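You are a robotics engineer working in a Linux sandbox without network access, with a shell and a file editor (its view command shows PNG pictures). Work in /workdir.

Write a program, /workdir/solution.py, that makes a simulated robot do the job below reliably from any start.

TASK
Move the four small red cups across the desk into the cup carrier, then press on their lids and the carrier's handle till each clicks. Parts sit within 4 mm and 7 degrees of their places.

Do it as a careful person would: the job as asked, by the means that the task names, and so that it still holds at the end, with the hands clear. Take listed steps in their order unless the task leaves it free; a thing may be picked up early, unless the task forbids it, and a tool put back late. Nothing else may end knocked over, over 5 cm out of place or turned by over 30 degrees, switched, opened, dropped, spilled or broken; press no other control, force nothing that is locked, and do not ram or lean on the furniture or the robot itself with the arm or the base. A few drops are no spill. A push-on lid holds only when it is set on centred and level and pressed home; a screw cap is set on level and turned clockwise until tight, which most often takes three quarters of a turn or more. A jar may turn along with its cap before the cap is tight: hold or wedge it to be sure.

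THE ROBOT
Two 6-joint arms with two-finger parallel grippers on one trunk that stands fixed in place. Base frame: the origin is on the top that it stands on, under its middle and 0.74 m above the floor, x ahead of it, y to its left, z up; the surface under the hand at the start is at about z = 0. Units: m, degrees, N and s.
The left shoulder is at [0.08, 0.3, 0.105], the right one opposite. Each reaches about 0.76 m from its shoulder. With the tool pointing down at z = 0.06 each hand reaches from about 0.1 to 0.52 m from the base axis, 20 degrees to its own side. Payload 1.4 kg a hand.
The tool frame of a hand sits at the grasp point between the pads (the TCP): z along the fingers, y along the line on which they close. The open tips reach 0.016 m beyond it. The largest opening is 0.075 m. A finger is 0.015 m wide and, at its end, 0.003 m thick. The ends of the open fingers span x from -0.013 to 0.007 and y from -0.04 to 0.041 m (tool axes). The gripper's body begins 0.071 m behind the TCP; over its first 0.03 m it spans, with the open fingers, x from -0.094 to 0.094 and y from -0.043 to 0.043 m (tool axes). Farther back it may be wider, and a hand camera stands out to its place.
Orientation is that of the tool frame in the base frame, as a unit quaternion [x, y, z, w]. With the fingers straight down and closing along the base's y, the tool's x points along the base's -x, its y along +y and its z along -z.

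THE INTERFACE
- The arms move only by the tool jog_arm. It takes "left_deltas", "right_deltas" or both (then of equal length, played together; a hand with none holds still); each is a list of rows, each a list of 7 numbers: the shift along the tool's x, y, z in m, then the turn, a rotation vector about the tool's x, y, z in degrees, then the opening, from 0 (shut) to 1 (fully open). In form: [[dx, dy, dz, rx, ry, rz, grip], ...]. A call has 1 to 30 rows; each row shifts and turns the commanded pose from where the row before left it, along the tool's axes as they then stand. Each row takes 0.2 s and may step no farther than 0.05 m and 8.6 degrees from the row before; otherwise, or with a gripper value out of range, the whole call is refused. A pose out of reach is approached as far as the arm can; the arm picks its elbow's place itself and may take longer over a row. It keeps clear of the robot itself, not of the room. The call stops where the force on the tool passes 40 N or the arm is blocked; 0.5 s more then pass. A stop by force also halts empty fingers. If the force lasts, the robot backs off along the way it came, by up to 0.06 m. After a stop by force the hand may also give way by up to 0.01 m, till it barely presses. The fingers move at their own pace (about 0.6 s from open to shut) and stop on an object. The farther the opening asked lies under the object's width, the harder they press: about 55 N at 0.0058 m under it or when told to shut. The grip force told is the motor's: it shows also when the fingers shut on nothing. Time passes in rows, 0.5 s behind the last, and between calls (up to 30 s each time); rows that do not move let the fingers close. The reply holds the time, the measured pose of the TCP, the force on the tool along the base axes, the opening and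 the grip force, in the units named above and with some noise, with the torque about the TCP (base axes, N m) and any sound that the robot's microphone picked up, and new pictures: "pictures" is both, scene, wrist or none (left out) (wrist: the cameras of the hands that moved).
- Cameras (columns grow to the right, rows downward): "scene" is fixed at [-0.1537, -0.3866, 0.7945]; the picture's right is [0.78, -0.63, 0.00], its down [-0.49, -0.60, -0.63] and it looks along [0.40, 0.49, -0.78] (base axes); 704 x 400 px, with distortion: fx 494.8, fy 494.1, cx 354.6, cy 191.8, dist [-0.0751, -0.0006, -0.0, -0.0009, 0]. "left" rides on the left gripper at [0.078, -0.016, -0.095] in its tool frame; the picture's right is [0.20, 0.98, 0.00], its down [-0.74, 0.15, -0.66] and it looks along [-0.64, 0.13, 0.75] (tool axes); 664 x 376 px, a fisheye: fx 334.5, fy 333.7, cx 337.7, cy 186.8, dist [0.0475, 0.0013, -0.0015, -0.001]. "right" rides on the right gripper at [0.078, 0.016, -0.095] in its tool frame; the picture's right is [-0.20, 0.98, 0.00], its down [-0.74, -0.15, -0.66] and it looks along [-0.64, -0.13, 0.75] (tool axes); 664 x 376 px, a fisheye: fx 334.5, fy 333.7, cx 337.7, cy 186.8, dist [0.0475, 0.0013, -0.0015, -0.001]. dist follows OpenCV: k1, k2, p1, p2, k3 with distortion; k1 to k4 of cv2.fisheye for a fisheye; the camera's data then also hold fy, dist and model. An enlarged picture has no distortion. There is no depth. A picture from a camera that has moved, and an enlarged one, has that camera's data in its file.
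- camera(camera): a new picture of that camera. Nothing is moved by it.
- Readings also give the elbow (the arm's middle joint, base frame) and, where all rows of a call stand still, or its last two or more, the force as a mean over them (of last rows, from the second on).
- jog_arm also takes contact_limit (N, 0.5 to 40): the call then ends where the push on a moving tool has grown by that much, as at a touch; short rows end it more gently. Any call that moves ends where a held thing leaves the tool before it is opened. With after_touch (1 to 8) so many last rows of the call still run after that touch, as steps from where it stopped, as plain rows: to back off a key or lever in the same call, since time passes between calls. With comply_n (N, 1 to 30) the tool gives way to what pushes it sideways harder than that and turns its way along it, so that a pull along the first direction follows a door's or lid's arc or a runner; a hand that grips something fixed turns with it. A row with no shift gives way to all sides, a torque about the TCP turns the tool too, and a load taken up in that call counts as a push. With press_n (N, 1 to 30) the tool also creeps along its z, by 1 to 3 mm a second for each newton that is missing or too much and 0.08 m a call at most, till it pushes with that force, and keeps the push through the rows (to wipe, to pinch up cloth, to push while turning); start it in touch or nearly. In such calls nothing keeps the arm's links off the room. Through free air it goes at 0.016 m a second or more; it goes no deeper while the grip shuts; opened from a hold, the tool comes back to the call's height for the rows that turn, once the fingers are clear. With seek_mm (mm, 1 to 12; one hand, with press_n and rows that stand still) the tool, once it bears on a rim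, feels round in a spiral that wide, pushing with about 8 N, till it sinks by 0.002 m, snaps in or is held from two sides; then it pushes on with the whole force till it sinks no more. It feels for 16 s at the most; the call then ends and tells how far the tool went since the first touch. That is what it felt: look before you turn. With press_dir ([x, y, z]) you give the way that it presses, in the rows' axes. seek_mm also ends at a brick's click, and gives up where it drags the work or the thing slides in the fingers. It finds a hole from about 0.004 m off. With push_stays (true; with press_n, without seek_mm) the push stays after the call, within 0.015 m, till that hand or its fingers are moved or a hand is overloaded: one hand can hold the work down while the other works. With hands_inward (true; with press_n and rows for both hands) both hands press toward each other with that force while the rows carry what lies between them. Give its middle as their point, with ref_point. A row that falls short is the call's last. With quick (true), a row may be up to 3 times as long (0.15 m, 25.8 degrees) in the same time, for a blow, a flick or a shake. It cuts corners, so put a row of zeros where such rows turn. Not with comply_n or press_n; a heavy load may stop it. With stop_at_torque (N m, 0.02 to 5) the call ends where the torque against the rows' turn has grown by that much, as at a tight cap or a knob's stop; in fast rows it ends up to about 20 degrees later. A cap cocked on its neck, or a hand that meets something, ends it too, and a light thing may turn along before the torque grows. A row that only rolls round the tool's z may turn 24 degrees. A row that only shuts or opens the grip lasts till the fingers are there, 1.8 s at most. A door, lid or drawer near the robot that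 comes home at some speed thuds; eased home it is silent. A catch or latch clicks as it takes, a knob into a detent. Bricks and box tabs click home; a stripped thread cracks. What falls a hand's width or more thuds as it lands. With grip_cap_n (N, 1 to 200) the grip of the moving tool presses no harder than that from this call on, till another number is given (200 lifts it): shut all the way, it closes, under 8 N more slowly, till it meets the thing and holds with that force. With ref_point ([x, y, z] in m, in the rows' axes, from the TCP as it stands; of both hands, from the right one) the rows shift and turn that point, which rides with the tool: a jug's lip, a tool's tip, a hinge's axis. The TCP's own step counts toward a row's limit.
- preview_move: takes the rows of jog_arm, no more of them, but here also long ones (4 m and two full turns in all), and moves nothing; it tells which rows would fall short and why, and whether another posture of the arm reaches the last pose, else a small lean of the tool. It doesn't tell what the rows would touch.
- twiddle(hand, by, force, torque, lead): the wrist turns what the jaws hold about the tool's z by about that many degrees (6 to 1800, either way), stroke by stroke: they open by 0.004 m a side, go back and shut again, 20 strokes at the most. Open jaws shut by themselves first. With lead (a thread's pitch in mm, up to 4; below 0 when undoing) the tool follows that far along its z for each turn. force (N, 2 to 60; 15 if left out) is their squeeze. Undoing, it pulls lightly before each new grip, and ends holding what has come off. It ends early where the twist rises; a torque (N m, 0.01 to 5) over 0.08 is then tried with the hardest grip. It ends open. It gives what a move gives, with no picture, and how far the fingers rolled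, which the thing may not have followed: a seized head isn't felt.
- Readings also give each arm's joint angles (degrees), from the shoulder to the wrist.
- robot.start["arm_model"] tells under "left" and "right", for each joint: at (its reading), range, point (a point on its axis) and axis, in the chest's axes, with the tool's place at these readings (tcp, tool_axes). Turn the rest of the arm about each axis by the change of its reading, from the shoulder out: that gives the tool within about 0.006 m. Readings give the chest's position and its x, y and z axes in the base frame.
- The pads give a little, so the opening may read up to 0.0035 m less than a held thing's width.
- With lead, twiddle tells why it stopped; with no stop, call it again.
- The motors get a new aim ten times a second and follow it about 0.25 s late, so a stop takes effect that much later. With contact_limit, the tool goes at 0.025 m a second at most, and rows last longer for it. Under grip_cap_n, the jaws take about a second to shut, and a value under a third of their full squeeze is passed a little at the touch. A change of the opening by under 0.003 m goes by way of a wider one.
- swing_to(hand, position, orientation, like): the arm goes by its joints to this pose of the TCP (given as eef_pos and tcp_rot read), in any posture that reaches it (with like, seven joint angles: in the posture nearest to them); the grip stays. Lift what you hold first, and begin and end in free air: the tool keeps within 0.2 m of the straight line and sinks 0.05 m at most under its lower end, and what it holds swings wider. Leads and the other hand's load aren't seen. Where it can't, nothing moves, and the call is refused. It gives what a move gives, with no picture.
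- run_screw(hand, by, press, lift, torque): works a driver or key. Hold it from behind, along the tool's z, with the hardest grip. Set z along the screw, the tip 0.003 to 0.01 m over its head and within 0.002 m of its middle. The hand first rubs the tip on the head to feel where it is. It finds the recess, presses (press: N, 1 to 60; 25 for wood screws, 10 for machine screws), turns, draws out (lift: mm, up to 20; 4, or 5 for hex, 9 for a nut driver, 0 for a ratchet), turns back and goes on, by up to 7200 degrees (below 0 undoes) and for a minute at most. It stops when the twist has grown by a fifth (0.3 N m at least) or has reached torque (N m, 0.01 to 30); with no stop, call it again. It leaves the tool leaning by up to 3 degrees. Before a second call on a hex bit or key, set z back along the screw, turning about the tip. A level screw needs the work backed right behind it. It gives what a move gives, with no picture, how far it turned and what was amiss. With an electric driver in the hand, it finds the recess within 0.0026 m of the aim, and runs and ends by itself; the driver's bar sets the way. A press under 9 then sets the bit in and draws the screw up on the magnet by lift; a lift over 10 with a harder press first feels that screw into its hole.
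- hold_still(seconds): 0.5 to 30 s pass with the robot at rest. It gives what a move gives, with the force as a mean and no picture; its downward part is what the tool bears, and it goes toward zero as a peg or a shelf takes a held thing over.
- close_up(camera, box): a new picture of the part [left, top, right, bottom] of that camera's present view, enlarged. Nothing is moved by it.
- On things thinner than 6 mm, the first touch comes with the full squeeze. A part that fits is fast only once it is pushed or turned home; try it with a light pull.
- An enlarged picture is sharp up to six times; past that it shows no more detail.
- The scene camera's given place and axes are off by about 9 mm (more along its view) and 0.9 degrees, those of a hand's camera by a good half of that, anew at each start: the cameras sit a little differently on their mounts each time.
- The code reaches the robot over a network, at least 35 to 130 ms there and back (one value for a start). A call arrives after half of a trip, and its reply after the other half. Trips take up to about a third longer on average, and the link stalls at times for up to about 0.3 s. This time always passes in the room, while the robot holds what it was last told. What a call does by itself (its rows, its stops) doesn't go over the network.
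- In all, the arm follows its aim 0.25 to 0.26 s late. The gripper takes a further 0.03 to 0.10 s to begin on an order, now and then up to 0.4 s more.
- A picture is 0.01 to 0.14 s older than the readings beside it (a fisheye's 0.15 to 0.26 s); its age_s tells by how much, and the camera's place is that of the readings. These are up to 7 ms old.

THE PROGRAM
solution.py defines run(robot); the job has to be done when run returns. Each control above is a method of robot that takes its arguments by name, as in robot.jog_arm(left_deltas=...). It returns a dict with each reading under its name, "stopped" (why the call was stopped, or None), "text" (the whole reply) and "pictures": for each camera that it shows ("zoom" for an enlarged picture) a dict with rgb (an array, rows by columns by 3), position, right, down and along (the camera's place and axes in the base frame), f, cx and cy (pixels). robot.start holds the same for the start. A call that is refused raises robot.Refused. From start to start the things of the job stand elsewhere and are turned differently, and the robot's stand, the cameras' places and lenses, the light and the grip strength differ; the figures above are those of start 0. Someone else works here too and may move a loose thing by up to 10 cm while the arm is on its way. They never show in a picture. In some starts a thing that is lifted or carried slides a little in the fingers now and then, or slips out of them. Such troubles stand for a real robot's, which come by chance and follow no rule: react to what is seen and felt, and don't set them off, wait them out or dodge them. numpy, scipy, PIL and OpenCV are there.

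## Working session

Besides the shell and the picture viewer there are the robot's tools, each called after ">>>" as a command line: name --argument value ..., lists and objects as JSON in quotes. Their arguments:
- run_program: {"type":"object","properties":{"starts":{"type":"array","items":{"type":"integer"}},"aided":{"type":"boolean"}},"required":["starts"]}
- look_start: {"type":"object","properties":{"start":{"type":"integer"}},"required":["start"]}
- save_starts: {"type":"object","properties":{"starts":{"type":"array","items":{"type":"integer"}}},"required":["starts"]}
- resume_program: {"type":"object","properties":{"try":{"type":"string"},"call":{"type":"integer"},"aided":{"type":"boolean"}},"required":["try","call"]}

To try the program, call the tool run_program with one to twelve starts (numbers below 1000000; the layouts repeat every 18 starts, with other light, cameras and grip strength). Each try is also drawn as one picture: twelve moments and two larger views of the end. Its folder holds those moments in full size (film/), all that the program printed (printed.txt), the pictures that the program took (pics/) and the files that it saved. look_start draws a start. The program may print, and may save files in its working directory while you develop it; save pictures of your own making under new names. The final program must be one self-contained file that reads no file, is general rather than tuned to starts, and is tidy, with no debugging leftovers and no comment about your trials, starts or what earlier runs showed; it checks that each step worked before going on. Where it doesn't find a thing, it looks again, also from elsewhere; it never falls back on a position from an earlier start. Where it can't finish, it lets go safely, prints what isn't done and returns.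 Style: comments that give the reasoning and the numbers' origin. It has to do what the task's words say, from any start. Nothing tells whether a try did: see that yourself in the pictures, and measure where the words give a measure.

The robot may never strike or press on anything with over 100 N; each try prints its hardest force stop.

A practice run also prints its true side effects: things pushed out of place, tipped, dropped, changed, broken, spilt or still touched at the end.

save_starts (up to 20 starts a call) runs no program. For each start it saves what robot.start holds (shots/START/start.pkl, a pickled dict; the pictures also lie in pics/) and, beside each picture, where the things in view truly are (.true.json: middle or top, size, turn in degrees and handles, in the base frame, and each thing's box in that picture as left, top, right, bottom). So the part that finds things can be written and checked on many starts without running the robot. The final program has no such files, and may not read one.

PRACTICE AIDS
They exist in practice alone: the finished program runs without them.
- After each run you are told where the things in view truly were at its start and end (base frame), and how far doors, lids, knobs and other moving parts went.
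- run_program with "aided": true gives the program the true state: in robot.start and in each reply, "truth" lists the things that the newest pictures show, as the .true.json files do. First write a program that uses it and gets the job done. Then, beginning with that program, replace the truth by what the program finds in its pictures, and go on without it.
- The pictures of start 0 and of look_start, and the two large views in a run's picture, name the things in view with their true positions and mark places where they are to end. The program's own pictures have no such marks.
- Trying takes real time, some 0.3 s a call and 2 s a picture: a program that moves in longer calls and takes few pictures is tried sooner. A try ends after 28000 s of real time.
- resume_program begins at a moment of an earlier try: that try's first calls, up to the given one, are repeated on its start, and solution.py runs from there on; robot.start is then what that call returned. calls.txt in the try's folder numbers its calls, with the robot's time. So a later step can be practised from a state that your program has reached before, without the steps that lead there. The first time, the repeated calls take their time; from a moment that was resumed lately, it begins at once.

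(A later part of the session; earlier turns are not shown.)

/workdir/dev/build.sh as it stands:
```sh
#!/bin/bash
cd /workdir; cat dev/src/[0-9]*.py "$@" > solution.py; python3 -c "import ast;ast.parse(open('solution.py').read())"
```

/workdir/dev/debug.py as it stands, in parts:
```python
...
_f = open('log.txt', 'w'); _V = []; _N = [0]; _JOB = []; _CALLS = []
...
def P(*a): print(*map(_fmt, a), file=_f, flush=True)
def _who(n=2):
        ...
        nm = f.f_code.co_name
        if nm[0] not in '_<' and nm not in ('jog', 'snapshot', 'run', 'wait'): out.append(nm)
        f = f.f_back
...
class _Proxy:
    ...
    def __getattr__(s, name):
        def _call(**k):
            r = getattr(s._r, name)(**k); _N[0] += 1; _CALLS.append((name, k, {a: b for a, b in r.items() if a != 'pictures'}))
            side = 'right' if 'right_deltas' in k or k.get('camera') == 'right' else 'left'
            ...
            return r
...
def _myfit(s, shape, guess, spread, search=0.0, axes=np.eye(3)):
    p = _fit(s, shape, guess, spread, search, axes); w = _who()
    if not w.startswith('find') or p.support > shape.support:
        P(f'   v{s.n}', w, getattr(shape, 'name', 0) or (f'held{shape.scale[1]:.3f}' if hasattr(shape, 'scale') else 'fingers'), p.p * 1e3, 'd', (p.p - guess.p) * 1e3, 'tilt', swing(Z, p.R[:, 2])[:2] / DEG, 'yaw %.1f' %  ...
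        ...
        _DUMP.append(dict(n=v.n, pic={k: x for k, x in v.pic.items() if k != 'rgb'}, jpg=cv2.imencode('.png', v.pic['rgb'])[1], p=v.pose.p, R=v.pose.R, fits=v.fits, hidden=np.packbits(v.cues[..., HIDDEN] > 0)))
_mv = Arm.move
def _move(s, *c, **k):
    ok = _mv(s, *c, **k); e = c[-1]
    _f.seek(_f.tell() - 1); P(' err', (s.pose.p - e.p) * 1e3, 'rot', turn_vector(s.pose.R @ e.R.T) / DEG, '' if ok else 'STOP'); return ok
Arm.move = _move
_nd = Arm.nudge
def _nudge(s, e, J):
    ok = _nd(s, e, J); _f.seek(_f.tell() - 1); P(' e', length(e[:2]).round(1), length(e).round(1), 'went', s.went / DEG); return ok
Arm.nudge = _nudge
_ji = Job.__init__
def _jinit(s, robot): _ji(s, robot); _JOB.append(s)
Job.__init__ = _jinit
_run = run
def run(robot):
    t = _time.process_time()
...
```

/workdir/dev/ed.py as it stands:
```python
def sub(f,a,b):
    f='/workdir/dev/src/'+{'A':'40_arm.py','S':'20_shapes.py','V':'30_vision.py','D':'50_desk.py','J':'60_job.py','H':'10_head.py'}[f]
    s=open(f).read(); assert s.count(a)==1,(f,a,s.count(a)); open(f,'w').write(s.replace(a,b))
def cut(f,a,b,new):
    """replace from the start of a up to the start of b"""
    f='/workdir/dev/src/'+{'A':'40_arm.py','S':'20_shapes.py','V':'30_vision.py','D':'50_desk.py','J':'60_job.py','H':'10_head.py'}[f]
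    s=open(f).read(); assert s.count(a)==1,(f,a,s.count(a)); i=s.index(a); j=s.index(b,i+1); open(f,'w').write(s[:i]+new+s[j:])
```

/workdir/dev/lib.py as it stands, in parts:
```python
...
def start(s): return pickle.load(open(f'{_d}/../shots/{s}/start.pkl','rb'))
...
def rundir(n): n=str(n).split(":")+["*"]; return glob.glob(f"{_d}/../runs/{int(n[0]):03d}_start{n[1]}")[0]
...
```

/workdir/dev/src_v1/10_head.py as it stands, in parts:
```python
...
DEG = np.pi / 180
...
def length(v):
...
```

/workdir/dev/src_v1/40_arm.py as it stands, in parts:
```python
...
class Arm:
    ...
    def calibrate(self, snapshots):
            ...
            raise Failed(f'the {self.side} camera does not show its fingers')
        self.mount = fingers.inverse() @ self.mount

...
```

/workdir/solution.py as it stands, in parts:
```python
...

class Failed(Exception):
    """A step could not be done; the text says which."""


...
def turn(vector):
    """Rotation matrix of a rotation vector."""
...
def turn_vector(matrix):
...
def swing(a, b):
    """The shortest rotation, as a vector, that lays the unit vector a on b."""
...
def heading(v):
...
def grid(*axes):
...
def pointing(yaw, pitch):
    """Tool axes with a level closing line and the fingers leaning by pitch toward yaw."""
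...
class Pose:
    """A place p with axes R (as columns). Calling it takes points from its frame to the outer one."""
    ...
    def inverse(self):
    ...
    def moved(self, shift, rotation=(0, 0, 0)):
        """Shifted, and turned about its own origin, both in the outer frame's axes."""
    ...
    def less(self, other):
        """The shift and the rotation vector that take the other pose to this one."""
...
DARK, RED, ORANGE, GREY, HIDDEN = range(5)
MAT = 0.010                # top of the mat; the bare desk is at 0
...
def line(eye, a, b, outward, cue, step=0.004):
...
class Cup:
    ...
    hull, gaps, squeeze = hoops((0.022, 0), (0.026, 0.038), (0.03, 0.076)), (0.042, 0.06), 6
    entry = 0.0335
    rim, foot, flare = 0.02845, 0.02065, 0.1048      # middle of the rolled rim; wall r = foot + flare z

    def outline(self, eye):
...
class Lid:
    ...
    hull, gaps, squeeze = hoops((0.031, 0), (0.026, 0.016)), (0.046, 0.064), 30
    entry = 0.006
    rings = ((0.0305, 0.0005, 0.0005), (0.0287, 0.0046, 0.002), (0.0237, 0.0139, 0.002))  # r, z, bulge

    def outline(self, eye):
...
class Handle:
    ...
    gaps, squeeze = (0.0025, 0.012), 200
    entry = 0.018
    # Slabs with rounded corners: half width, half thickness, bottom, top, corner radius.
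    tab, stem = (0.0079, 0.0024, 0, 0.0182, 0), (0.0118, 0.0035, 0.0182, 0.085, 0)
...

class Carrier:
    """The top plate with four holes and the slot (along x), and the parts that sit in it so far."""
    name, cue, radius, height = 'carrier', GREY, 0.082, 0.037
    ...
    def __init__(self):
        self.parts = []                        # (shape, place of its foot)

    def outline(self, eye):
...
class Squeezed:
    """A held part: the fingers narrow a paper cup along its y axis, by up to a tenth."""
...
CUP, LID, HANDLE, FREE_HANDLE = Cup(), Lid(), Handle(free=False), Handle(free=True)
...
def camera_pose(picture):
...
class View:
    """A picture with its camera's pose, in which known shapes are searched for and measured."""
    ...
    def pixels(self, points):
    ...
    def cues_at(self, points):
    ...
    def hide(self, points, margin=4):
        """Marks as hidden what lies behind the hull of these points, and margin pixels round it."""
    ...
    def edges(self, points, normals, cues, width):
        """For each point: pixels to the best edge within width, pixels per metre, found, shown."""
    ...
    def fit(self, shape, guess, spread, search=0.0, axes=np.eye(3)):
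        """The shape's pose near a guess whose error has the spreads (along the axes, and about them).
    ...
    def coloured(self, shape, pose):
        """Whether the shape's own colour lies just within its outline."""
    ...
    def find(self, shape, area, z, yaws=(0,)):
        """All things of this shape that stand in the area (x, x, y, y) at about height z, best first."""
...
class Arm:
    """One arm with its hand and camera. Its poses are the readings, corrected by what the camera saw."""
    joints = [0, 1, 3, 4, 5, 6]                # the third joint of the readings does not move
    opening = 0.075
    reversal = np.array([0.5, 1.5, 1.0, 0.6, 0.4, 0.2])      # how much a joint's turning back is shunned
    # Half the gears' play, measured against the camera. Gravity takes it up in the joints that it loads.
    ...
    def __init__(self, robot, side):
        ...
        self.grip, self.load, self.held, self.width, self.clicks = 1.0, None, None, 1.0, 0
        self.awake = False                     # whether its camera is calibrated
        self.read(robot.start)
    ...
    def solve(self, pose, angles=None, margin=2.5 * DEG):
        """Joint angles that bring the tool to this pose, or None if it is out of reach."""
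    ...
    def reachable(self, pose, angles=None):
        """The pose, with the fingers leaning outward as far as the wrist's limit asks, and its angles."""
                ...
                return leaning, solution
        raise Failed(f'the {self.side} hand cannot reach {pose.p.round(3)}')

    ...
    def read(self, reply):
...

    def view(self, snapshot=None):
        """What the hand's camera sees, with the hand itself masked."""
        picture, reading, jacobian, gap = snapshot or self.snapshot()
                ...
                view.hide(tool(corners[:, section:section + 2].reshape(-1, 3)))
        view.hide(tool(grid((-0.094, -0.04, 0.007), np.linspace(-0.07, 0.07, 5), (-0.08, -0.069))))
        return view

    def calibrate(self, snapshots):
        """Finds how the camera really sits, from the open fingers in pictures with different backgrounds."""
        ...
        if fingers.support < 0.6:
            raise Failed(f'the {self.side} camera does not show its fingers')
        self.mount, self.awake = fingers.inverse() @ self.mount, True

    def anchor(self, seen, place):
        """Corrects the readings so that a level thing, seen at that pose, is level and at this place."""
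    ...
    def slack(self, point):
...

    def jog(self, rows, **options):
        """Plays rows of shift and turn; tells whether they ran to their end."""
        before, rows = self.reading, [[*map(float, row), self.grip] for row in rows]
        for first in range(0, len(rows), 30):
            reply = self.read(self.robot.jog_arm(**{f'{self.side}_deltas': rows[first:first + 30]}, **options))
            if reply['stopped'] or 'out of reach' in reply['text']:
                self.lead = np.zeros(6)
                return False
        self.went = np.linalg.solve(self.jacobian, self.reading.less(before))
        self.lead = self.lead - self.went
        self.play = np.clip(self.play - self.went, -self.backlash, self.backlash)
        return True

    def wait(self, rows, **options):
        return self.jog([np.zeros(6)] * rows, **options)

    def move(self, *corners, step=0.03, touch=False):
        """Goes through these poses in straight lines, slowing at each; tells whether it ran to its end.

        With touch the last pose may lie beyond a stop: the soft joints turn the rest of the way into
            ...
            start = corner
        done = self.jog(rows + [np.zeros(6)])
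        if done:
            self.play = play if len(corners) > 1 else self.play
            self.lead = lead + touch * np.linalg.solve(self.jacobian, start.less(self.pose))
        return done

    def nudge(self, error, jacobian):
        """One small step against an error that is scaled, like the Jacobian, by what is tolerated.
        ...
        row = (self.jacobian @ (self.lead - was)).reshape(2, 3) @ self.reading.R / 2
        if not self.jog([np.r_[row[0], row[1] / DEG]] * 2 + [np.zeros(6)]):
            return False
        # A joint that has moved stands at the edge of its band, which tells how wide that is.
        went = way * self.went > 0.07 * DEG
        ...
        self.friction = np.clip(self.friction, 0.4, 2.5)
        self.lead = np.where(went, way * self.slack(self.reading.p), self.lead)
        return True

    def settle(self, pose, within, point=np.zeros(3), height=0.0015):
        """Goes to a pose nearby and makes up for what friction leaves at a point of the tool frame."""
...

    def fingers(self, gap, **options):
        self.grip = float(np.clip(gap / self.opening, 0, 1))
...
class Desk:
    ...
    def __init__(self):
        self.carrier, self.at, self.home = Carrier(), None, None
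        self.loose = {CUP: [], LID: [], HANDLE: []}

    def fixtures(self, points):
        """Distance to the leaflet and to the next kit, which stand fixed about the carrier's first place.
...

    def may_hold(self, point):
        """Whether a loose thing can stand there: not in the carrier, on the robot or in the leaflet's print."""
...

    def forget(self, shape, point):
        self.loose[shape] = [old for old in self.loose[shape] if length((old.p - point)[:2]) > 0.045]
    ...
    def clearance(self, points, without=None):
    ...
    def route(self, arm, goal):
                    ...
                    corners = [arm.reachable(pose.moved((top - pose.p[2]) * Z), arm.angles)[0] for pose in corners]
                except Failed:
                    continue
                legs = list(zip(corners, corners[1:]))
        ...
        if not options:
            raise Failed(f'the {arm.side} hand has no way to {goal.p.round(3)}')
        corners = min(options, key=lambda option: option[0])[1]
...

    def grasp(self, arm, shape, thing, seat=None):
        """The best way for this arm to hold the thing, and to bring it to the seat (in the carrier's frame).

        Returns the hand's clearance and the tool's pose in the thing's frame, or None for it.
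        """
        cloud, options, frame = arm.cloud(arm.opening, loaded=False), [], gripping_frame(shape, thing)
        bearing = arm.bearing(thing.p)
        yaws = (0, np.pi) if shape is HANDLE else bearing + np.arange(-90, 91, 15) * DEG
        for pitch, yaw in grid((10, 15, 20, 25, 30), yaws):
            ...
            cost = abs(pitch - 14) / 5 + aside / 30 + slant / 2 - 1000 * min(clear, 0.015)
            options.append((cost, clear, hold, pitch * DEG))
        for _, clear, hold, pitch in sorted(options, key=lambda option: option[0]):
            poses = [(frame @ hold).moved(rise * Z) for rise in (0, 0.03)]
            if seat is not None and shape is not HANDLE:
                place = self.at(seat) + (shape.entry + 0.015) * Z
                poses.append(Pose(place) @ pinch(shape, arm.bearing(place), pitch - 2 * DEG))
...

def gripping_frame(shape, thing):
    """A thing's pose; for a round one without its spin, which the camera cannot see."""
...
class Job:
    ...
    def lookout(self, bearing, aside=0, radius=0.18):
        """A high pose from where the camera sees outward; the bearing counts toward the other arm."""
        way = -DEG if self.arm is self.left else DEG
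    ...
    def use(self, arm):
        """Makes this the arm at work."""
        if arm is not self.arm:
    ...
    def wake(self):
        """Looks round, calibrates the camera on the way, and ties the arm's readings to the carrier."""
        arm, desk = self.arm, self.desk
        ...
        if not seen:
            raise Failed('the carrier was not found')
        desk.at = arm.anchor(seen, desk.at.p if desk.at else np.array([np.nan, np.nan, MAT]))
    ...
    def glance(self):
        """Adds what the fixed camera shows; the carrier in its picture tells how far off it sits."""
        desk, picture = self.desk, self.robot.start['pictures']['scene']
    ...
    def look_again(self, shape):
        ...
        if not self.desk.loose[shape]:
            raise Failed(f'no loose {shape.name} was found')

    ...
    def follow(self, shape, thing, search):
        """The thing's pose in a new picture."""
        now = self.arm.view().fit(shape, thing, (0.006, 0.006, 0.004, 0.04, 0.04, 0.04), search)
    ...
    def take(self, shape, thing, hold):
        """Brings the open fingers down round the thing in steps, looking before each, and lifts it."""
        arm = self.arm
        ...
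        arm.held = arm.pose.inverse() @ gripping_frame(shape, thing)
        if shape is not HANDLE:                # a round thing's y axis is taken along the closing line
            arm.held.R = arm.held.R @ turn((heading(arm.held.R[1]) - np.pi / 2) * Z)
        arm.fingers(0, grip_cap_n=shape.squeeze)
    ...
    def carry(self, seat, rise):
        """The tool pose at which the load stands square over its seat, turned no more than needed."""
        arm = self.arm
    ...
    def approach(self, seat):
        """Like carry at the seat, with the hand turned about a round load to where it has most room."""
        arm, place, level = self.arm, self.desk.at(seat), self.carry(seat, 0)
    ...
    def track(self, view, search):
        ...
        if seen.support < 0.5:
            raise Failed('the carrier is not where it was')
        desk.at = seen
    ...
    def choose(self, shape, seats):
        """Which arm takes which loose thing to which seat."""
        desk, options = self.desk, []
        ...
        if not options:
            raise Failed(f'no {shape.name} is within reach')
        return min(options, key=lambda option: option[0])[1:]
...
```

>>> run_program --starts '[11]'

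```text
start 11: the program ran to its end; ended at 296 s after 222 calls; force stops 0; side effects: none; picture: runs/018_start11/film.png
truly, at the start (base frame, m): small red cup middle [0.491, 0.328, 0.048], turned -64.0 degrees; small red cup middle [0.438, 0.192, 0.048], turned -120.0 degrees; small red cup middle [0.339, 0.238, 0.048], turned 99.0 degrees; small red cup middle [0.241, 0.271, 0.048], turned 177.0 degrees; small black lid middle [0.492, -0.196, 0.018], turned 5.0 degrees; small black lid middle [0.379, -0.184, 0.018], turned -5.0 degrees; small black lid middle [0.275, -0.103, 0.018], turned -90.0 degrees; small black lid middle [0.187, -0.192, 0.013], turned -130.0 degrees; carrier handle middle [0.465, 0.045, 0.071], turned -90.0 degrees; display module middle [0.43, -0.305, 0.022], turned -90.0 degrees; driver module middle [0.36, -0.281, 0.024], turned -90.0 degrees; driver module middle [0.36, -0.334, 0.024], turned -90.0 degrees; encoder knob middle [0.43, -0.38, 0.028], turned -90.0 degrees; plug-in relay middle [0.29, -0.3, 0.033], turned -90.0 degrees; driver module middle [0.36, -0.387, 0.024], turned -90.0 degrees; plug-in relay middle [0.29, -0.375, 0.033], turned -90.0 degrees
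truly, at the end (base frame, m): small red cup middle [0.491, 0.328, 0.048], turned -64.0 degrees; small red cup middle [0.438, 0.192, 0.048], turned -120.0 degrees; small red cup middle [0.339, 0.238, 0.048], turned 99.0 degrees; small red cup middle [0.241, 0.271, 0.048], turned 177.0 degrees; small black lid middle [0.492, -0.196, 0.018], turned 5.0 degrees; small black lid middle [0.379, -0.184, 0.018], turned -5.0 degrees; small black lid middle [0.275, -0.103, 0.018], turned -90.0 degrees; small black lid middle [0.187, -0.192, 0.013], turned -130.0 degrees; carrier handle middle [0.465, 0.045, 0.071], turned -90.0 degrees; display module middle [0.43, -0.305, 0.022], turned -90.0 degrees; driver module middle [0.36, -0.281, 0.024], turned -90.0 degrees; driver module middle [0.36, -0.334, 0.024], turned -90.0 degrees; encoder knob middle [0.43, -0.38, 0.028], turned -90.0 degrees; plug-in relay middle [0.29, -0.3, 0.033], turned -90.0 degrees; driver module middle [0.36, -0.387, 0.024], turned -90.0 degrees; plug-in relay middle [0.29, -0.375, 0.033], turned -90.0 degrees
```

```bash
cd /workdir/dev; cat > t16.py <<'E'
from lib import *
O=pickle.load(open(rundir(18)+'/exp.pkl','rb'))
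for j in range(5):
    L=[o for o in O if o[0]==j]; J=L[0][4][:3,j]; print('J',j+1,'lever mm/deg %.2f'%(length(J)*DEG*1e3))
    c=np.cumsum([o[1][j] for o in L])/DEG; q=np.array([(o[2]-L[0][2])@J/(J@J) for o in L])/DEG; ang=np.array([o[3]-L[0][3] for o in L])/DEG
    print(' step',' '.join('%d'%round(100*x) for x in np.diff(q))); print(' lead',' '.join('%d'%round(100*x) for x in c-ang[:,j])); print(' others',np.ptp(ang,axis=0))
L=[o for o in O if o[0]==9]; c=np.cumsum([o[4][:3]@o[1] for o in L],0); e=np.array([o[2] for o in L])-c; print(((e-e.mean(0))*1e3).T); print((np.array([o[3] for o in L])-np.cumsum([o[1] for o in L],0)-L[0][3]).T/DEG)
E
python3 t16.py
```

```text
J 1 lever mm/deg 5.70
 step 22 9 7 2 5 22 -1 11 12 12 15 2 1 0 1 -4 0 -8 -16 -4 -4 0 -5 -5 -31 -4 -16 -1 -23 -1 -1 22
 lead 12 4 6 8 20 32 14 26 28 30 32 24 24 24 12 0 -12 -24 -26 -28 -30 -42 -54 -56 -68 -50 -62 -54 -66 -58 -48 -48 -8
 others [1.2 0.3 0.6 0.1 0.1 0.5]
J 2 lever mm/deg 5.64
 step 2 -4 2 2 0 61 0 2 0 2 2 38 2 0 23 8 33 7 -1 3 27 2 2 0 0 0 0 -1 0 0 0 -2 -2 0 -2 0 -2 -1 -2 -2 0 -2 -1 -36 -2 -2 -2 -27 -1 -2 -2 2
 lead 12 24 36 48 60 72 14 26 38 50 62 74 56 68 80 72 74 56 58 70 82 64 64 64 52 40 28 16 4 -8 -20 -32 -44 -56 -68 -80 -92 -104 -116 -118 -130 -142 -154 -166 -148 -150 -162 -174 -156 -168 -168 -168 -108
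 others [0.1 2.  0.1 0.3 0.1 0.1]
J 3 lever mm/deg 5.40
 step 1 -2 0 2 3 2 10 39 1 2 1 1 17 21 18 17 5 2 1 1 2 -2 4 -1 -2 0 -43 -5 0 -4 0 -1 -2 -23 -3 -37 -2 -4 -2 -33 -2 -2 -2 0
 lead 12 24 36 48 60 72 74 76 48 60 72 74 86 78 70 72 64 66 66 66 54 42 30 18 6 -6 -18 20 8 -4 -16 -18 -30 -42 -34 -36 -18 -30 -42 -44 -16 -28 -28 -28 32
 others [0.2 0.2 1.7 0.2 0.1 0.1]
J 4 lever mm/deg 4.26
 step 1 0 0 2 27 0 2 1 1 25 1 27 2 0 0 2 0 -2 1 0 -1 0 0 -1 0 -13 -4 -1 0 -43 -2 -15 0 0 0 3
 lead 12 24 36 48 60 32 44 56 68 80 62 74 66 68 68 68 56 44 32 20 8 -4 -16 -28 -40 -52 -44 -56 -68 -80 -42 -54 -56 -68 -68 -68 -8
 others [0.2 0.1 0.1 1.  0.1 0. ]
J 5 lever mm/deg 2.90
 step 0 -7 0 22 -3 0 3 32 -3 22 5 22 27 0 5 0 -15 -7 2 -3 0 0 5 -5 0 0 -13 0 12 -2 -12 -15 -14 -3 2 12
 lead 12 24 16 28 40 52 64 56 58 60 62 44 46 48 48 48 36 24 12 10 -2 -14 -26 -38 -50 -62 -64 -76 -88 -90 -102 -114 -96 -108 -108 -108 -58
 others [0.2 0.1 0.1 0.1 1.2 0.1]
[[ 0.9  0.9 -0.2 -0.1 -0.3 -0.1 -0.  -0.2 -0.6  0.2  0.4  0.2 -0.1 -1. ]
 [ 3.5  3.1  2.1  2.1  1.5  0.4  0.8  0.2 -0.5 -1.  -2.  -2.6 -3.2 -4.4]
 [-3.9 -3.9 -2.  -2.8 -1.8 -0.6 -1.  -0.5  1.   1.6  3.7  2.1  2.6  5.9]]
[[-0.   0.   0.3  0.2  0.3  0.5  0.3  0.4  0.5  0.6  0.6  0.6  0.8  1.1]
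 [-0.2 -0.2 -0.1  0.1  0.1  0.2  0.5  0.5  0.6  0.9  1.   1.4  1.5  1.5]
 [ 0.3  0.3 -0.3 -0.4 -0.7 -1.  -1.2 -1.3 -1.8 -2.4 -3.  -3.2 -3.5 -4.1]
 [-0.1 -0.1  0.3  0.5  0.5  0.7  0.9  0.9  1.2  1.5  1.7  2.   2.   2.5]
 [-0.  -0.1 -0.   0.  -0.   0.  -0.1  0.  -0.   0.  -0.1 -0.   0.2  0.2]
 [-0.   0.   0.1  0.1  0.2  0.3  0.3  0.5  0.5  0.5  0.6  0.7  0.7  0.9]]
```

```bash
cd /workdir/dev; rm -rf src_v2; cp -r src src_v2; cat > e1.py <<'E'
from ed import *
sub('H','''class Failed(Exception):
    """A step could not be done; the text says which."""
''','''class Setback(Exception):
    """Something is not as expected, so the step begins anew with a fresh look."""


class Failed(Exception):
    """The job cannot be finished; the text says why."""
''')
sub('S','''class Carrier:
''','''class Seat:
    """The place of a part's foot in the carrier's frame."""

    def __init__(self, shape, place):
        self.shape, self.place, self.filled = shape, place, False


class Carrier:
''')
sub('S','''        self.parts = []                        # (shape, place of its foot)
''','''        self.seats = ([Seat(CUP, hole) for hole in self.holes]
                      + [Seat(LID, hole + (CUP.height - LID.entry) * Z) for hole in self.holes]
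                      + [Seat(HANDLE, (self.height - HANDLE.entry) * Z)])

    @property
    def parts(self):
        return [(seat.shape, seat.place) for seat in self.seats if seat.filled]

    def empty(self, shape=None):
        """The empty seats, for this shape or for any, in the task's order."""
        return [seat for seat in self.seats if not seat.filled and shape in (None, seat.shape)]
''')
# arm
sub('A','''    def view(self, snapshot=None):
        """What the hand's camera sees, with the hand itself masked."""''','''    def view(self, snapshot=None, loaded=True):
        """What the hand's camera sees, with the hand itself and its load masked."""''')
sub('A','''(-0.08, -0.069))))
        return view''','''(-0.08, -0.069))))
        if self.load and loaded:
            view.hide(view.outline(Squeezed(self.load, self.width), tool @ self.held)[0])
        return view''')
sub('A','''raise Failed(f'the {self.side} camera does not show its fingers')''','''raise Setback(f'the {self.side} camera does not show its fingers')''')
sub('A','''raise Failed(f'the {self.side} hand cannot reach {pose.p.round(3)}')''','''raise Setback(f'the {self.side} hand cannot reach {pose.p.round(3)}')''')
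cut('A','    def jog(self','    def move(self','''    def jog(self, rows, **options):
        """Plays rows of shift and turn, which nothing should stop, and checks that the load is still there."""
        before, rows = self.reading, [[*map(float, row), self.grip] for row in rows]
        for first in range(0, len(rows), 30):
            reply = self.read(self.robot.jog_arm(**{f'{self.side}_deltas': rows[first:first + 30]}, **options))
            if reply['stopped'] or 'out of reach' in reply['text']:
                self.lead = np.zeros(6)
                raise Setback(f'the {self.side} hand did not get where it was sent')
        self.went = np.linalg.solve(self.jacobian, self.reading.less(before))
        self.lead = self.lead - self.went
        self.play = np.clip(self.play - self.went, -self.backlash, self.backlash)
        if self.load and self.gap < self.shut:
            name, self.load = self.load.name, None
            raise Setback(f'the {name} slipped out of the fingers')

    def wait(self, rows, **options):
        self.jog([np.zeros(6)] * rows, **options)

''')
sub('A','''    opening = 0.075
''','''    opening, shut = 0.075, 0.002               # the widest gap, and one that no part leaves
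''')
sub('A','slowing at each; tells whether it ran to its end.','slowing at each.')
cut('A','        done = self.jog(rows + [np.zeros(6)])','    def nudge','''        self.jog(rows + [np.zeros(6)])
        self.play = play if len(corners) > 1 else self.play
        self.lead = lead + touch * np.linalg.solve(self.jacobian, start.less(self.pose))

''')
sub('A','''        if not self.jog([np.r_[row[0], row[1] / DEG]] * 2 + [np.zeros(6)]):
            return False
''','''        self.jog([np.r_[row[0], row[1] / DEG]] * 2 + [np.zeros(6)] * 2)
''')
sub('A','''self.slack(self.reading.p), self.lead)
        return True
''','''self.slack(self.reading.p), self.lead)
''')
cut('A','    def settle','    def fingers','''    def settle(self, pose, within, point=np.zeros(3)):
        """Goes to a pose nearby and makes up for what friction leaves at a point of the tool frame."""
        pose = self.reachable(pose, self.angles)[0]
        if length(pose(point) - self.pose(point)) > 0.006 or length(pose.less(self.pose)[3:]) > 2.5 * DEG:
            self.move(pose, step=0.01)
        # Height and turns matter less than the place over the desk.
        tolerance = np.array([within, within, 0.003, 1.4 * DEG, 1.4 * DEG, 2 * DEG])
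        for _ in range(4):
            now, jacobian = self.pose, self.jacobian.copy()
            error = np.r_[pose(point) - now(point), pose.less(now)[3:]] / tolerance
            if length(error) < 1.4:
                break
            jacobian[:3] += np.cross(jacobian[3:].T, now.R @ point).T
            self.nudge(error, jacobian / tolerance[:, None])

''')
# desk
cut('D','    def may_hold','    def forget','''    def may_hold(self, shape, point):
        """Whether a loose thing can stand there: not in the carrier, on the robot or in the leaflet's print."""
        within = self.at.inverse()(point)
        if np.abs(within[:2]).max() < self.carrier.radius + 0.012:
            return within[2] > 0.008 and all(
                length(within - place) > 0.02 for other, place in self.carrier.parts if other is shape)
        return (all(length(point[:2] - post[:2]) > post[2] + 0.015 for post in self.robot)
                and self.fixtures(point * (1, 1, 0)) > 0)

    def note(self, view, shape, area=None, z=MAT, trusted=True):
        """Enters the things of this shape that the view shows at about that height, and returns them."""
        yaws = np.arange(0, 180, 20) * DEG if shape is HANDLE else (0,)
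        found = [pose for pose in view.find(shape, area or self.area, z, yaws) if self.may_hold(shape, pose.p)]
        for pose in found:
            same = [old for old in self.loose[shape] if length((old.p - pose.p)[:2]) < 0.045]
            if trusted or not same:
                self.loose[shape] = [old for old in self.loose[shape] if old not in same] + [pose]
        return found

    def note_all(self, view, trusted=True):
        for shape in self.loose:
            if self.carrier.empty(shape):
                self.note(view, shape, trusted=trusted)

''')
sub('D','''                except Failed:
''','''                except Setback:
''')
sub('D','''raise Failed(f'the {arm.side} hand has no way''','''raise Setback(f'the {arm.side} hand has no way''')
sub('D','''    def grasp(self, arm, shape, thing, seat=None):
        """The best way for this arm to hold the thing, and to bring it to the seat (in the carrier's frame).
''','''    def grasp(self, arm, thing, seat):
        """The best way for this arm to hold the thing, and to bring it to its seat.
''')
sub('D','''        cloud, options, frame = arm.cloud(arm.opening, loaded=False), [], gripping_frame(shape, thing)
        bearing = arm.bearing(thing.p)
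''','''        shape, bearing = seat.shape, arm.bearing(thing.p)
        cloud, options, frame = arm.cloud(arm.opening, loaded=False), [], gripping_frame(shape, thing)
''')
sub('D','''            options.append((cost, clear, hold, pitch * DEG))
''','''            cost += 3 * sum(length(tool.less(old) / np.repeat((0.02, 12 * DEG), 3)) < 1 for old in self.tried)
            options.append((cost, clear, hold, pitch * DEG))
''')
sub('D','''            if seat is not None and shape is not HANDLE:
                place = self.at(seat) +''','''            if shape is not HANDLE:
                place = self.at(seat.place) +''')
sub('D','''        self.loose = {CUP: [], LID: [], HANDLE: []}
''','''        self.loose = {CUP: [], LID: [], HANDLE: []}
        self.tried = []                        # tool poses of the grasps so far; one that failed is shunned
''')
sub('D','''def gripping_frame(shape, thing):''','''def around(point, reach):
    return point[0] - reach, point[0] + reach, point[1] - reach, point[1] + reach


def gripping_frame(shape, thing):''')
sub('S','''    entry = 0.0335
''','''    entry, stages = 0.0335, (0.025, 0.008, 0.005)
''')
sub('S','''    entry = 0.006
''','''    entry, stages = 0.006, (0.03, 0.01, 0.005)
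''')
sub('S','''    entry = 0.018
''','''    entry, stages = 0.018, (0.075, 0.03, 0.008, 0.005)
''')
E
python3 e1.py; cat > src/60_job.py <<'E'
# ----------------------------------------------------------------------------------------- job

class Job:
    high = 0.18                                # the fingertips pass over the handle, the tallest thing
    patience = 20                              # setbacks before the job is given up

    def __init__(self, robot):
        self.robot, self.desk = robot, Desk()
        self.left, self.right = Arm(robot, 'left'), Arm(robot, 'right')
        self.arm = self.left                   # the arm at work; the other one waits at its side
        self.origin, self.seat = None, None    # where its load comes from, and where it is to go
        self.misses = 0                        # how often that load has not gone in

    # Looking about.

    def lookout(self, bearing, aside=0, radius=0.18):
        """A high pose from where the camera sees outward; the bearing counts toward the other arm."""
        way = -DEG if self.arm is self.left else DEG
        p = self.arm.base + radius * turn(bearing * way * Z) @ X + self.high * Z
        return Pose(p, pointing((bearing + aside) * way, 10 * DEG))

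    def go(self, goal):
        self.arm.move(*self.desk.route(self.arm, goal))

    def park(self):
        self.go(self.lookout(-25, radius=0.22))

    def use(self, arm):
        """Makes this the arm at work."""
        if arm is not self.arm:
            self.park()
            self.arm = arm
        if not arm.awake:
            self.wake()

    def wake(self):
        """Looks round, calibrates the camera on the way, and ties the arm's readings to the carrier."""
        arm, desk, snapshots = self.arm, self.desk, []
        for bearing in (-20, 10, 40) if arm is self.left else (-10, 20, 50):
            self.go(self.lookout(bearing))
            arm.wait(1)
            snapshots.append(arm.snapshot())
        arm.calibrate(snapshots)
        seen = self.find_carrier(arm.view(snapshots[-1]))
        # The arms' readings differ by a centimetre or so; much more means that the carrier was moved.
        known = desk.at and length(seen.p - desk.at.p) < 0.03
        desk.at = arm.anchor(seen, desk.at.p if known else np.array([np.nan, np.nan, MAT]))
        desk.home = desk.at.p if desk.home is None else desk.home
        for snapshot in snapshots:
            desk.note_all(arm.view(snapshot))
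        arm.awake = True

    def find_carrier(self, view):
        """The carrier's pose in this view, or else from one lookout after another."""
        desk = self.desk
        yaws = np.arange(-45, 45, 6) * DEG + (heading(desk.at.R[:, 0]) if desk.at else 0)
        places = [(45,), (20,), (65,), (40, 0, 0.26), (10, 0, 0.26)]
        while not (found := view.find(desk.carrier, (0.1, 0.52, -0.2, 0.42), MAT, yaws)):
            if not places:
                raise Failed('the carrier was not found')
            self.go(self.lookout(*places.pop(0)))
            view = self.arm.view()
        if desk.at:
            return found[0]
        # The plate looks the same every quarter turn; only the slot tells which way it lies.
        quarters = [found[0] @ Pose(R=turn(quarter * np.pi / 2 * Z)) for quarter in (0, 1)]
        slot = grid((-0.0055, 0.0055), (0,), (desk.carrier.height,))
        return max(quarters, key=lambda pose: view.cues_at(pose(slot))[:, DARK].sum())

    def track(self, view, search):
        """Measures the carrier anew; tells whether it was about where it had been."""
        desk = self.desk
        seen = view.fit(desk.carrier, desk.at, (0.006, 0.006, 0.005, 0.012, 0.012, 0.025), search)
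        if seen.support > 0.45:
            desk.at = seen
        return seen.support > 0.45

    def survey(self):
        """Lifts both hands over everything, parks the right one, and finds the things of the job."""
        for arm in (self.left, self.right):
            arm.move(arm.pose.moved((self.high - arm.pose.p[2]) * Z - 0.02 * X))
        self.arm = self.right
        self.use(self.left)
        self.glance()
        # The tall things must be known before a hand goes low.
        self.look_for(CUP)
        self.look_for(HANDLE)

    def glance(self):
        """Adds what the fixed camera shows; the carrier in its picture tells how far off it sits."""
        desk, picture = self.desk, self.robot.start['pictures']['scene']
        corners = View(picture, camera_pose(picture)).pixels(grid(desk.area[:2], desk.area[2:], (0, 0.1)))
        size = picture['rgb'].shape[1::-1]
        box = np.r_[np.clip(corners.min(0), 0, size), np.clip(corners.max(0), 0, size)]
        picture = self.robot.close_up(camera='scene', box=[int(side) for side in box])['pictures']['zoom']
        view = View(picture, camera_pose(picture))
        seen = view.fit(desk.carrier, desk.at, (0.02, 0.02, 0.015, 0.012, 0.012, 0.02), 0.045)
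        if seen.support > 0.55:
            view.pose = desk.at @ seen.inverse() @ view.pose
            desk.note_all(view, trusted=False)

    def look_for(self, shape):
        """Looks from one place after another, until a loose thing is known for each of the shape's seats."""
        left, right, desk = self.left, self.right, self.desk
        # The last ones look across, at what stands close to the arm's foot or in the hand's shadow.
        places = [(left, 40), (left, 0), (left, 70), (left, -35), (right, 50), (right, 15), (right, 80),
                  (left, -30, 80, 0.25), (left, 30, -80, 0.25), (left, 35, 70, 0.3)]
        for arm, *place in places:
            if len(desk.loose[shape]) >= len(desk.carrier.empty(shape)):
                return
            self.use(arm)
            self.go(self.lookout(*place))
            desk.note_all(arm.view())
            if len(desk.loose[shape]) < len(desk.carrier.empty(shape)):
                self.glance()
        if not desk.loose[shape]:
            raise Failed(f'no loose {shape.name} was found')

    def look_at(self, point, height):
        """The view from a little short of the point, where the fingers do not hide it."""
        arm = self.arm
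        outward = turn(arm.bearing(point) * Z) @ X
        back = np.clip(length((point - arm.base)[:2]) - 0.17, 0, 0.05)
        self.go(Pose(point * (1, 1, 0) - back * outward + height * Z, pointing(arm.bearing(point), 10 * DEG)))
        return arm.view()

    def sits(self, view, seat):
        """Whether the view shows the seat's part at its place, to within the task's 4 mm and 7 degrees."""
        place = self.desk.at @ Pose(seat.place)
        seen = view.fit(seat.shape, place, [0.003] * 3 + [0.06] * 3, 0.004)
        return (seen.support > 0.45 and view.coloured(seat.shape, seen) and length(seen.p - place.p) < 0.004
                and length(seen.less(place)[3:]) < 7 * DEG)

    def review(self):
        """Looks down on the carrier, and corrects the list of what sits in it or has fallen on it."""
        desk, seats = self.desk, self.desk.carrier.seats
        view = self.look_at(desk.at.p, self.high + 0.01 + 0.04 * (self.arm.load is HANDLE))
        if not self.track(view, 0.014):
            desk.at = self.find_carrier(view)
            view = self.look_at(desk.at.p, self.high + 0.01 + 0.04 * (self.arm.load is HANDLE))
            self.track(view, 0.014)
        if self.arm.load:
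            return
        # Only a click fills a seat for a lid or the handle; a cup needs none, and under a lid it hardly shows.
        for seat in seats[4:]:
            seat.filled = seat.filled and self.sits(view, seat)
        for cup, lid in zip(seats[:4], seats[4:]):
            cup.filled = lid.filled or self.sits(view, cup)
        desk.note_all(view)
        for shape, z in ((CUP, desk.carrier.height), (LID, CUP.height)):
            if len(desk.loose[shape]) < len(desk.carrier.empty(shape)):
                desk.note(view, shape, around(desk.at.p, desk.carrier.radius), desk.at.p[2] + z)

    # Taking.

    def choose(self, shape):
        """Which arm takes which loose thing to which seat."""
        desk, seats, options = self.desk, self.desk.carrier.empty(shape), []
        # The left arm reaches every seat. It fills the far holes first, so that it never reaches over a cup,
        # and leaves the lids near the right arm for last.
        away = self.left.base if shape is CUP else self.right.base
        far = max(seats, key=lambda seat: length(desk.at(seat.place) - away))
        near = min(seats, key=lambda seat: length(desk.at(seat.place) - self.right.base))
        for thing in desk.loose[shape]:
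            clear = desk.grasp(self.left, thing, far)[0]
            if clear < 0.008 and desk.grasp(self.right, thing, near)[0] > max(clear + 0.002, 0.008):
                options.append((-1, self.right, thing, near))
            elif clear > -1:
                options.append((length(thing.p - self.left.base) + 100 * max(0.012 - clear, 0), self.left, thing, far))
        if not options:
            desk.loose[shape] = []
            raise Setback(f'no {shape.name} is within reach')
        return min(options, key=lambda option: option[0])[1:]

    def fetch(self, shape):
        """Chooses a loose thing, looks at it from close by, and picks it up."""
        desk = self.desk
        if not desk.loose[shape]:
            self.look_for(shape)
        arm, thing, self.seat = self.choose(shape)
        self.use(arm)
        view = self.look_at(thing.p, max(thing.p[2], MAT) + shape.height + 0.06)
        desk.forget(shape, thing.p)
        desk.note_all(view)
        found = desk.note(view, shape, around(thing.p, 0.03), thing.p[2])
        hold = desk.grasp(arm, found[0], self.seat)[1] if found else None
        if not hold:
            raise Setback(f'a {shape.name} is not where it was')
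        self.take(shape, found[0], hold)

    def follow(self, shape, thing, search):
        """The thing's pose in a new picture."""
        now = self.arm.view().fit(shape, thing, (0.006, 0.006, 0.004, 0.04, 0.04, 0.04), search)
        if now.support < 0.5:
            self.desk.forget(shape, thing.p)
            raise Setback(f'a {shape.name} is not where it was')
        return now

    def take(self, shape, thing, hold):
        """Brings the open fingers down round the thing in steps, looking before each, and lifts it."""
        arm = self.arm
        over = shape.height + 0.019 - hold.p[2]                    # the rise that puts the tips at its top
        self.desk.tried.append(gripping_frame(shape, thing) @ hold)
        self.go((gripping_frame(shape, thing) @ hold).moved((over + 0.025) * Z))
        thing = self.follow(shape, thing, 0.014)
        arm.settle((gripping_frame(shape, thing) @ hold).moved((over + 0.005) * Z), 0.002)
        thing = self.follow(shape, thing, 0.008)
        # The tips stay off the desk while the hand is centred: there they would stick.
        lift = 0.006 * Z * (shape is LID)
        for _ in range(2):
            arm.settle((gripping_frame(shape, thing) @ hold).moved(lift), 0.0014)
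            thing = self.follow(shape, thing, 0.005)
            grasp = gripping_frame(shape, thing) @ hold
            if length((grasp.p + lift - arm.pose.p) * (1, 1, 0.5)) < 0.0026:
                break
        if shape is LID:
            arm.move(grasp.moved(-lift), step=0.006, touch=True)
        arm.held, arm.width = arm.pose.inverse() @ gripping_frame(shape, thing), 1.0
        if shape is not HANDLE:                # a round thing's y axis is taken along the closing line
            arm.held.R = arm.held.R @ turn((heading(arm.held.R[1]) - np.pi / 2) * Z)
        self.origin, self.misses = arm.pose @ arm.held, 0
        arm.fingers(0, grip_cap_n=shape.squeeze)
        arm.wait(2)
        self.desk.forget(shape, thing.p)
        if not shape.gaps[0] < arm.gap < shape.gaps[1]:
            raise Setback(f'the fingers did not close on the {shape.name}')
        arm.load = shape
        arm.move(arm.pose.moved(0.028 * Z), step=0.012)
        self.inspect(np.arange(0.89, 1.001, 0.015) if shape is CUP else (1.0,))

    def inspect(self, widths=None):
        """Measures how the load sits in the fingers; returns the view, with the load masked."""
        arm = self.arm
        snapshot = arm.snapshot()
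        view, tool = arm.view(snapshot, loaded=False), arm.pose
        # Between flat pads it stays centred; it can slide along them and swing about the closing line.
        # A lid can also ride up one of them.
        spread = (0.003, 0.002, 0.003, 0.06 if arm.load is LID else 0.02, 0.06, 0.02)

        def best(widths, swings, search):
            fits = [(view.fit(Squeezed(arm.load, width), tool @ Pose(R=turn(angle * DEG * Y)) @ arm.held,
                              spread, search, tool.R), width) for width in widths for angle in swings]
            return max(fits, key=lambda fit: fit[0].merit)

        seen, width = best((arm.width,) if widths is None else widths, (0,), 0.005)
        if seen.support < 0.65:
            seen, width = best((width,), range(-24, 25, 6), 0.012)
        if seen.support < 0.45:
            self.misses += 2
            raise Setback(f'the {arm.load.name} does not sit in the fingers as it should')
        arm.held, arm.width = tool.inverse() @ seen, width
        return arm.view(snapshot)

    # Placing.

    def carry(self, rise):
        """The tool pose at which the load stands square over its seat, turned no more than needed."""
        arm = self.arm
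        # Should the pictures mislead, later tries feel round the seat by about the width of its chamfer.
        aside = 0.0018 * turn(self.misses * np.pi / 2 * Z) @ X * (self.misses > 1)
        place, load = self.desk.at @ Pose(self.seat.place + aside + rise * Z), arm.pose @ arm.held
        if arm.load is HANDLE:
            axes = place.R @ turn(np.pi * Z * (place.R[:, 0] @ load.R[:, 0] < 0))
        else:
            axes = turn(swing(load.R[:, 2], place.R[:, 2])) @ load.R
        return Pose(place.p, axes) @ arm.held.inverse()

    def offset(self):
        """Where the load's foot is, from its seat."""
        return self.desk.at.inverse()(self.arm.pose(self.arm.held.p)) - self.seat.place

    def approach(self):
        """Like carry at the seat, with the hand turned about a round load to where it has most room."""
        arm, place, level = self.arm, self.desk.at(self.seat.place), self.carry(0)
        options, cloud = [], arm.cloud(arm.gap + 0.012, loaded=False)
        for aside in () if arm.load is HANDLE else np.arange(-45, 46, 15):
            spin = turn((arm.bearing(place) + aside * DEG - heading(-level.R[:, 0])) * Z)
            tool = Pose(place + spin @ (level.p - place), spin @ level.R)
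            if arm.solve(tool.moved((arm.load.entry + 0.008) * Z)) is not None:
                options.append((abs(aside) / 30 - 1000 * min(self.desk.clearance(tool(cloud), place), 0.012), tool))
        return min(options, key=lambda option: option[0])[1] if options else level

    def align(self):
        """Brings the load's foot down over its seat in stages, looking before each."""
        arm, entry, stages = self.arm, self.arm.load.entry, self.arm.load.stages
        self.go(self.approach().moved((entry + stages[0]) * Z))
        for count in range(1, len(stages) + 4):
            # Lower down, the seat's shadows would be taken for the load's own edges.
            view = self.inspect() if stages[min(count, len(stages)) - 1] > 0.02 else arm.view()
            if not self.track(view, 0.014 if count == 1 else 0.005):
                raise Setback('the carrier is not where it was')
            last = count >= len(stages) - 1
            aim = self.carry(entry + stages[min(count, len(stages) - 1)])
            miss = aim(arm.held.p) - arm.pose(arm.held.p)
            # The joints stick and slip by 0.3 degrees, or 1.3 mm: less than that cannot be made up for.
            if last and length(miss[:2]) < 0.0013 and abs(miss[2]) < 0.008:
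                break
            arm.settle(aim, 0.0008 if last else 0.0014, arm.held.p)

    def enter(self):
        """Lowers the foot into its hole, pushing with 8 N at the most; tells whether it went in."""
        arm = self.arm
        for depth in (0.006, 0.009, 0.012):
            arm.move(self.carry(arm.load.entry - depth), step=0.005, touch=True)
            if self.offset()[2] < arm.load.entry - 0.004:
                return True
        return False

    def lower(self):
        """Lowers a cup to just over the floor of its hole; tells whether the camera shows it there."""
        self.arm.move(self.carry(0.003), step=0.008)
        self.track(self.inspect(), 0.004)
        return length(self.offset() * (1, 1, 0.5)) < 0.006

    def press(self):
        """Presses the load home, harder each time up to about 20 N; tells whether it clicked."""
        arm, clicks = self.arm, self.arm.clicks
        try:
            for depth in (0, 0.008, 0.016, 0.026):
                if arm.clicks == clicks and arm.force[2] < 25:
                    arm.move(self.carry(-depth), step=0.012 if depth else 0.005, touch=True)
            arm.move(arm.pose)                 # takes the push off, or the hand would lunge when it lets go
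        except Setback:
            if arm.clicks == clicks:
                raise
        return arm.clicks > clicks

    def let_go(self, height):
        """Opens the fingers a little, rises to this height, and only there opens them wide."""
        arm = self.arm
        arm.load = None
        arm.fingers(arm.gap + 0.013)
        arm.move(arm.pose.moved(max(height - arm.pose.p[2], 0) * Z), step=0.015)
        arm.fingers(arm.opening)

    def put(self):
        """Brings the load home, lets go of it, and checks that it stays."""
        shape, seat = self.arm.load, self.seat
        self.align()
        if not ((shape is LID or self.enter()) and (self.lower() if shape is CUP else self.press())):
            self.misses += 1
            raise Setback(f'the {shape.name} did not go home')
        seat.filled = True
        self.let_go(self.desk.at(seat.place)[2] + shape.height + 0.04)
        view = self.arm.view()
        if not (self.track(view, 0.006) and self.sits(view, seat)):
            raise Setback(f'the {shape.name} is not seen in its seat')

    def put_back(self):
        """Sets the load down where it was taken from."""
        arm, shape = self.arm, self.arm.load
        tool = self.origin @ arm.held.inverse()
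        self.go(tool.moved(0.035 * Z))
        arm.settle(tool.moved(0.022 * Z), 0.001, arm.held.p)
        arm.move(tool.moved(-0.003 * Z), step=0.008, touch=True)
        arm.move(arm.pose)
        self.desk.loose[shape].append(self.origin)
        self.let_go(self.high)

    # The whole job.

    def recover(self):
        """Gets the hand clear after a setback, and finds out how things stand."""
        arm, desk = self.arm, self.desk
        arm.wait(4)                            # fingers that have lost their load shut meanwhile
        if arm.load:
            arm.move(arm.pose.moved(max(arm.load.entry + 0.03 - self.offset()[2], 0.02) * Z), step=0.012)
            # A new grasp may do better; the handle has only the one, and stands badly by itself.
            if self.misses < 4 or arm.load is HANDLE:
                return self.review()
            self.put_back()
        self.let_go(self.high)
        if arm.awake:
            desk.note_all(arm.view())
            self.review()
        for seat in desk.carrier.empty()[:1]:
            self.look_for(seat.shape)

    def work(self):
        """Fills the seats in the task's order, and looks them all over at the end."""
        carrier = self.desk.carrier
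        while carrier.empty():
            if not self.arm.load:
                self.fetch(carrier.empty()[0].shape)
            self.put()
            if not carrier.empty():
                self.review()

    def persist(self):
        """Works on through setbacks; returns why it gave up, or None."""
        for setbacks in range(self.patience):
            try:
                if not self.left.awake:
                    self.survey()
                elif setbacks:
                    self.recover()
                return self.work()
            except (Setback, self.robot.Refused) as setback:
                reason = setback
                print(f'Trying again: {setback}.')
            except Failed as failure:
                return failure
        return reason

    def withdraw(self):
        """Leaves the hand empty and clear of the work."""
        for _ in range(3):
            try:
                if self.arm.load:
                    self.put_back()
                self.let_go(self.high)
                return self.park()
            except (Setback, self.robot.Refused) as setback:
                print(f'While withdrawing: {setback}.')


def run(robot):
    job = Job(robot)
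    reason = job.persist()
    job.withdraw()
    names = [seat.shape.name for seat in job.desk.carrier.empty()]
    if reason:
        print(f'Not done, since {reason}. Not in place: {", ".join(names) or "none known"}.')
    else:
        print('Done: the four cups are in the carrier, and their lids and the handle have clicked home.')
E
python3 - <<'E'
import sys; sys.path.insert(0,'/workdir/dev')
from ed import *
sub('A',"self.mount, self.awake = fingers.inverse() @ self.mount, True","self.mount = fingers.inverse() @ self.mount")
sub('A',"# whether its camera is calibrated","# whether it has looked round and is calibrated")
s=open('/workdir/dev/debug.py').read()
a=s.index('_mv = Arm.move'); b=s.index('_ji = Job.__init__')
s=s[:a]+'''_mv = Arm.move
def _move(s, *c, **k):
    _mv(s, *c, **k); e = c[-1]
    _f.seek(_f.tell() - 1); P(' err', (s.pose.p - e.p) * 1e3, 'rot', turn_vector(s.pose.R @ e.R.T) / DEG, *(['off', _JOB[0].offset() * 1e3] if s.load and length(_JOB[0].offset()) < 0.05 else []))
Arm.move = _move
_nd = Arm.nudge
def _nudge(s, e, J):
    _nd(s, e, J); _f.seek(_f.tell() - 1); P(' e', length(e[:2]).round(1), length(e).round(1), 'went', s.went / DEG)
Arm.nudge = _nudge
def _sb(s, *a):
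    Exception.__init__(s, *a)
    if _who().split('<')[0] != 'reachable' or 'route' not in _who(): P('!!', *a, _who())
Setback.__init__ = _sb
'''+s[b:]
s=s.replace("if nm[0] not in '_<' and nm not in ('jog', 'snapshot', 'run', 'wait')","if nm[0] not in '_<' and nm not in ('jog', 'snapshot', 'run', 'wait', 'best')")
s=s.replace("if not w.startswith('find') or p.support > shape.support:","if not w.startswith('find') or p.support > shape.support:")
open('/workdir/dev/debug.py','w').write(s)
E
./build.sh dev/debug.py; python3 -m pyflakes ../solution.py 2>&1 | head; python3 --version; tail -12 ../runs/017_start10/log.txt | cut -c1-200
```

```text
python3.13: No module named pyflakes
Python 3.13.15
   v326 inspect<put_handle held1.000 [276.1,42.3,31.5] d [-0.3,-0.1,0.2] tilt [-0.9,0.2] yaw 90.6 sup 0.69/0.53 seen 0.46 sd [0.7,0.3,1.8]
   v326 track<put_handle carrier [275.8,42.7,12.2] d [-0.1,-0.4,-0.3] tilt [0.0,0.5] yaw 90.8 sup 0.62/0.37 seen 0.65 sd [0.1,0.2,0.1]
#327 453.4 l fingers<release n3 [277.7,49.0,108.5] F [-0.4,0.4,0.1] gap 19.2 0N 
#328 455.8 l move<release n9 [278.2,50.1,185.1] F [-4.2,4.9,-3.9] gap 19.2 0N  err [0.5,1.1,-2.8] rot [-0.1,-0.1,-0.1] 
#329 457.8 l fingers<release n3 [278.2,50.9,185.2] F [-0.7,-0.2,-0.2] gap 75.0 0N 
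   v330 track<release carrier [276.1,43.9,11.8] d [0.3,1.2,-0.3] tilt [0.2,0.4] yaw 90.9 sup 0.55/0.33 seen 0.71 sd [0.1,0.3,0.2]
   v330 release<put_handle handle [276.3,43.1,30.3] d [0.0,-0.7,-0.5] tilt [-0.4,0.5] yaw 90.5 sup 0.93/0.72 seen 1.00 sd [0.2,0.5,0.5]
#331 465.3 l move<go n30 [258.2,385.5,182.5] F [-3.7,-3.7,-4.7] gap 75.0 0N 
#332 466.5 l move<go n3 [262.3,393.5,180.6] F [1.6,-0.1,2.2] gap 75.0 0N  err [3.3,-0.2,1.9] rot [-0.2,-0.4,-0.3] 
left bend [0.5,-2.0,0.3] offset [0.0,0.0,1.3] mount [79.6,-18.4,-97.6] clicks 4 fric [0.9,0.8,0.5,1.2,0.9,0.9]
right bend [1.5,-1.8,0.3] offset [-1.6,-2.1,5.3] mount [76.4,18.7,-93.7] clicks 1 fric [1.0,1.0,1.0,0.9,1.0,0.9]
cpu 55 calls 332
```

```bash
cd /workdir/dev; python3 show.py 17:10 1 2 330 284 300 252
```

```text
(no output)
```

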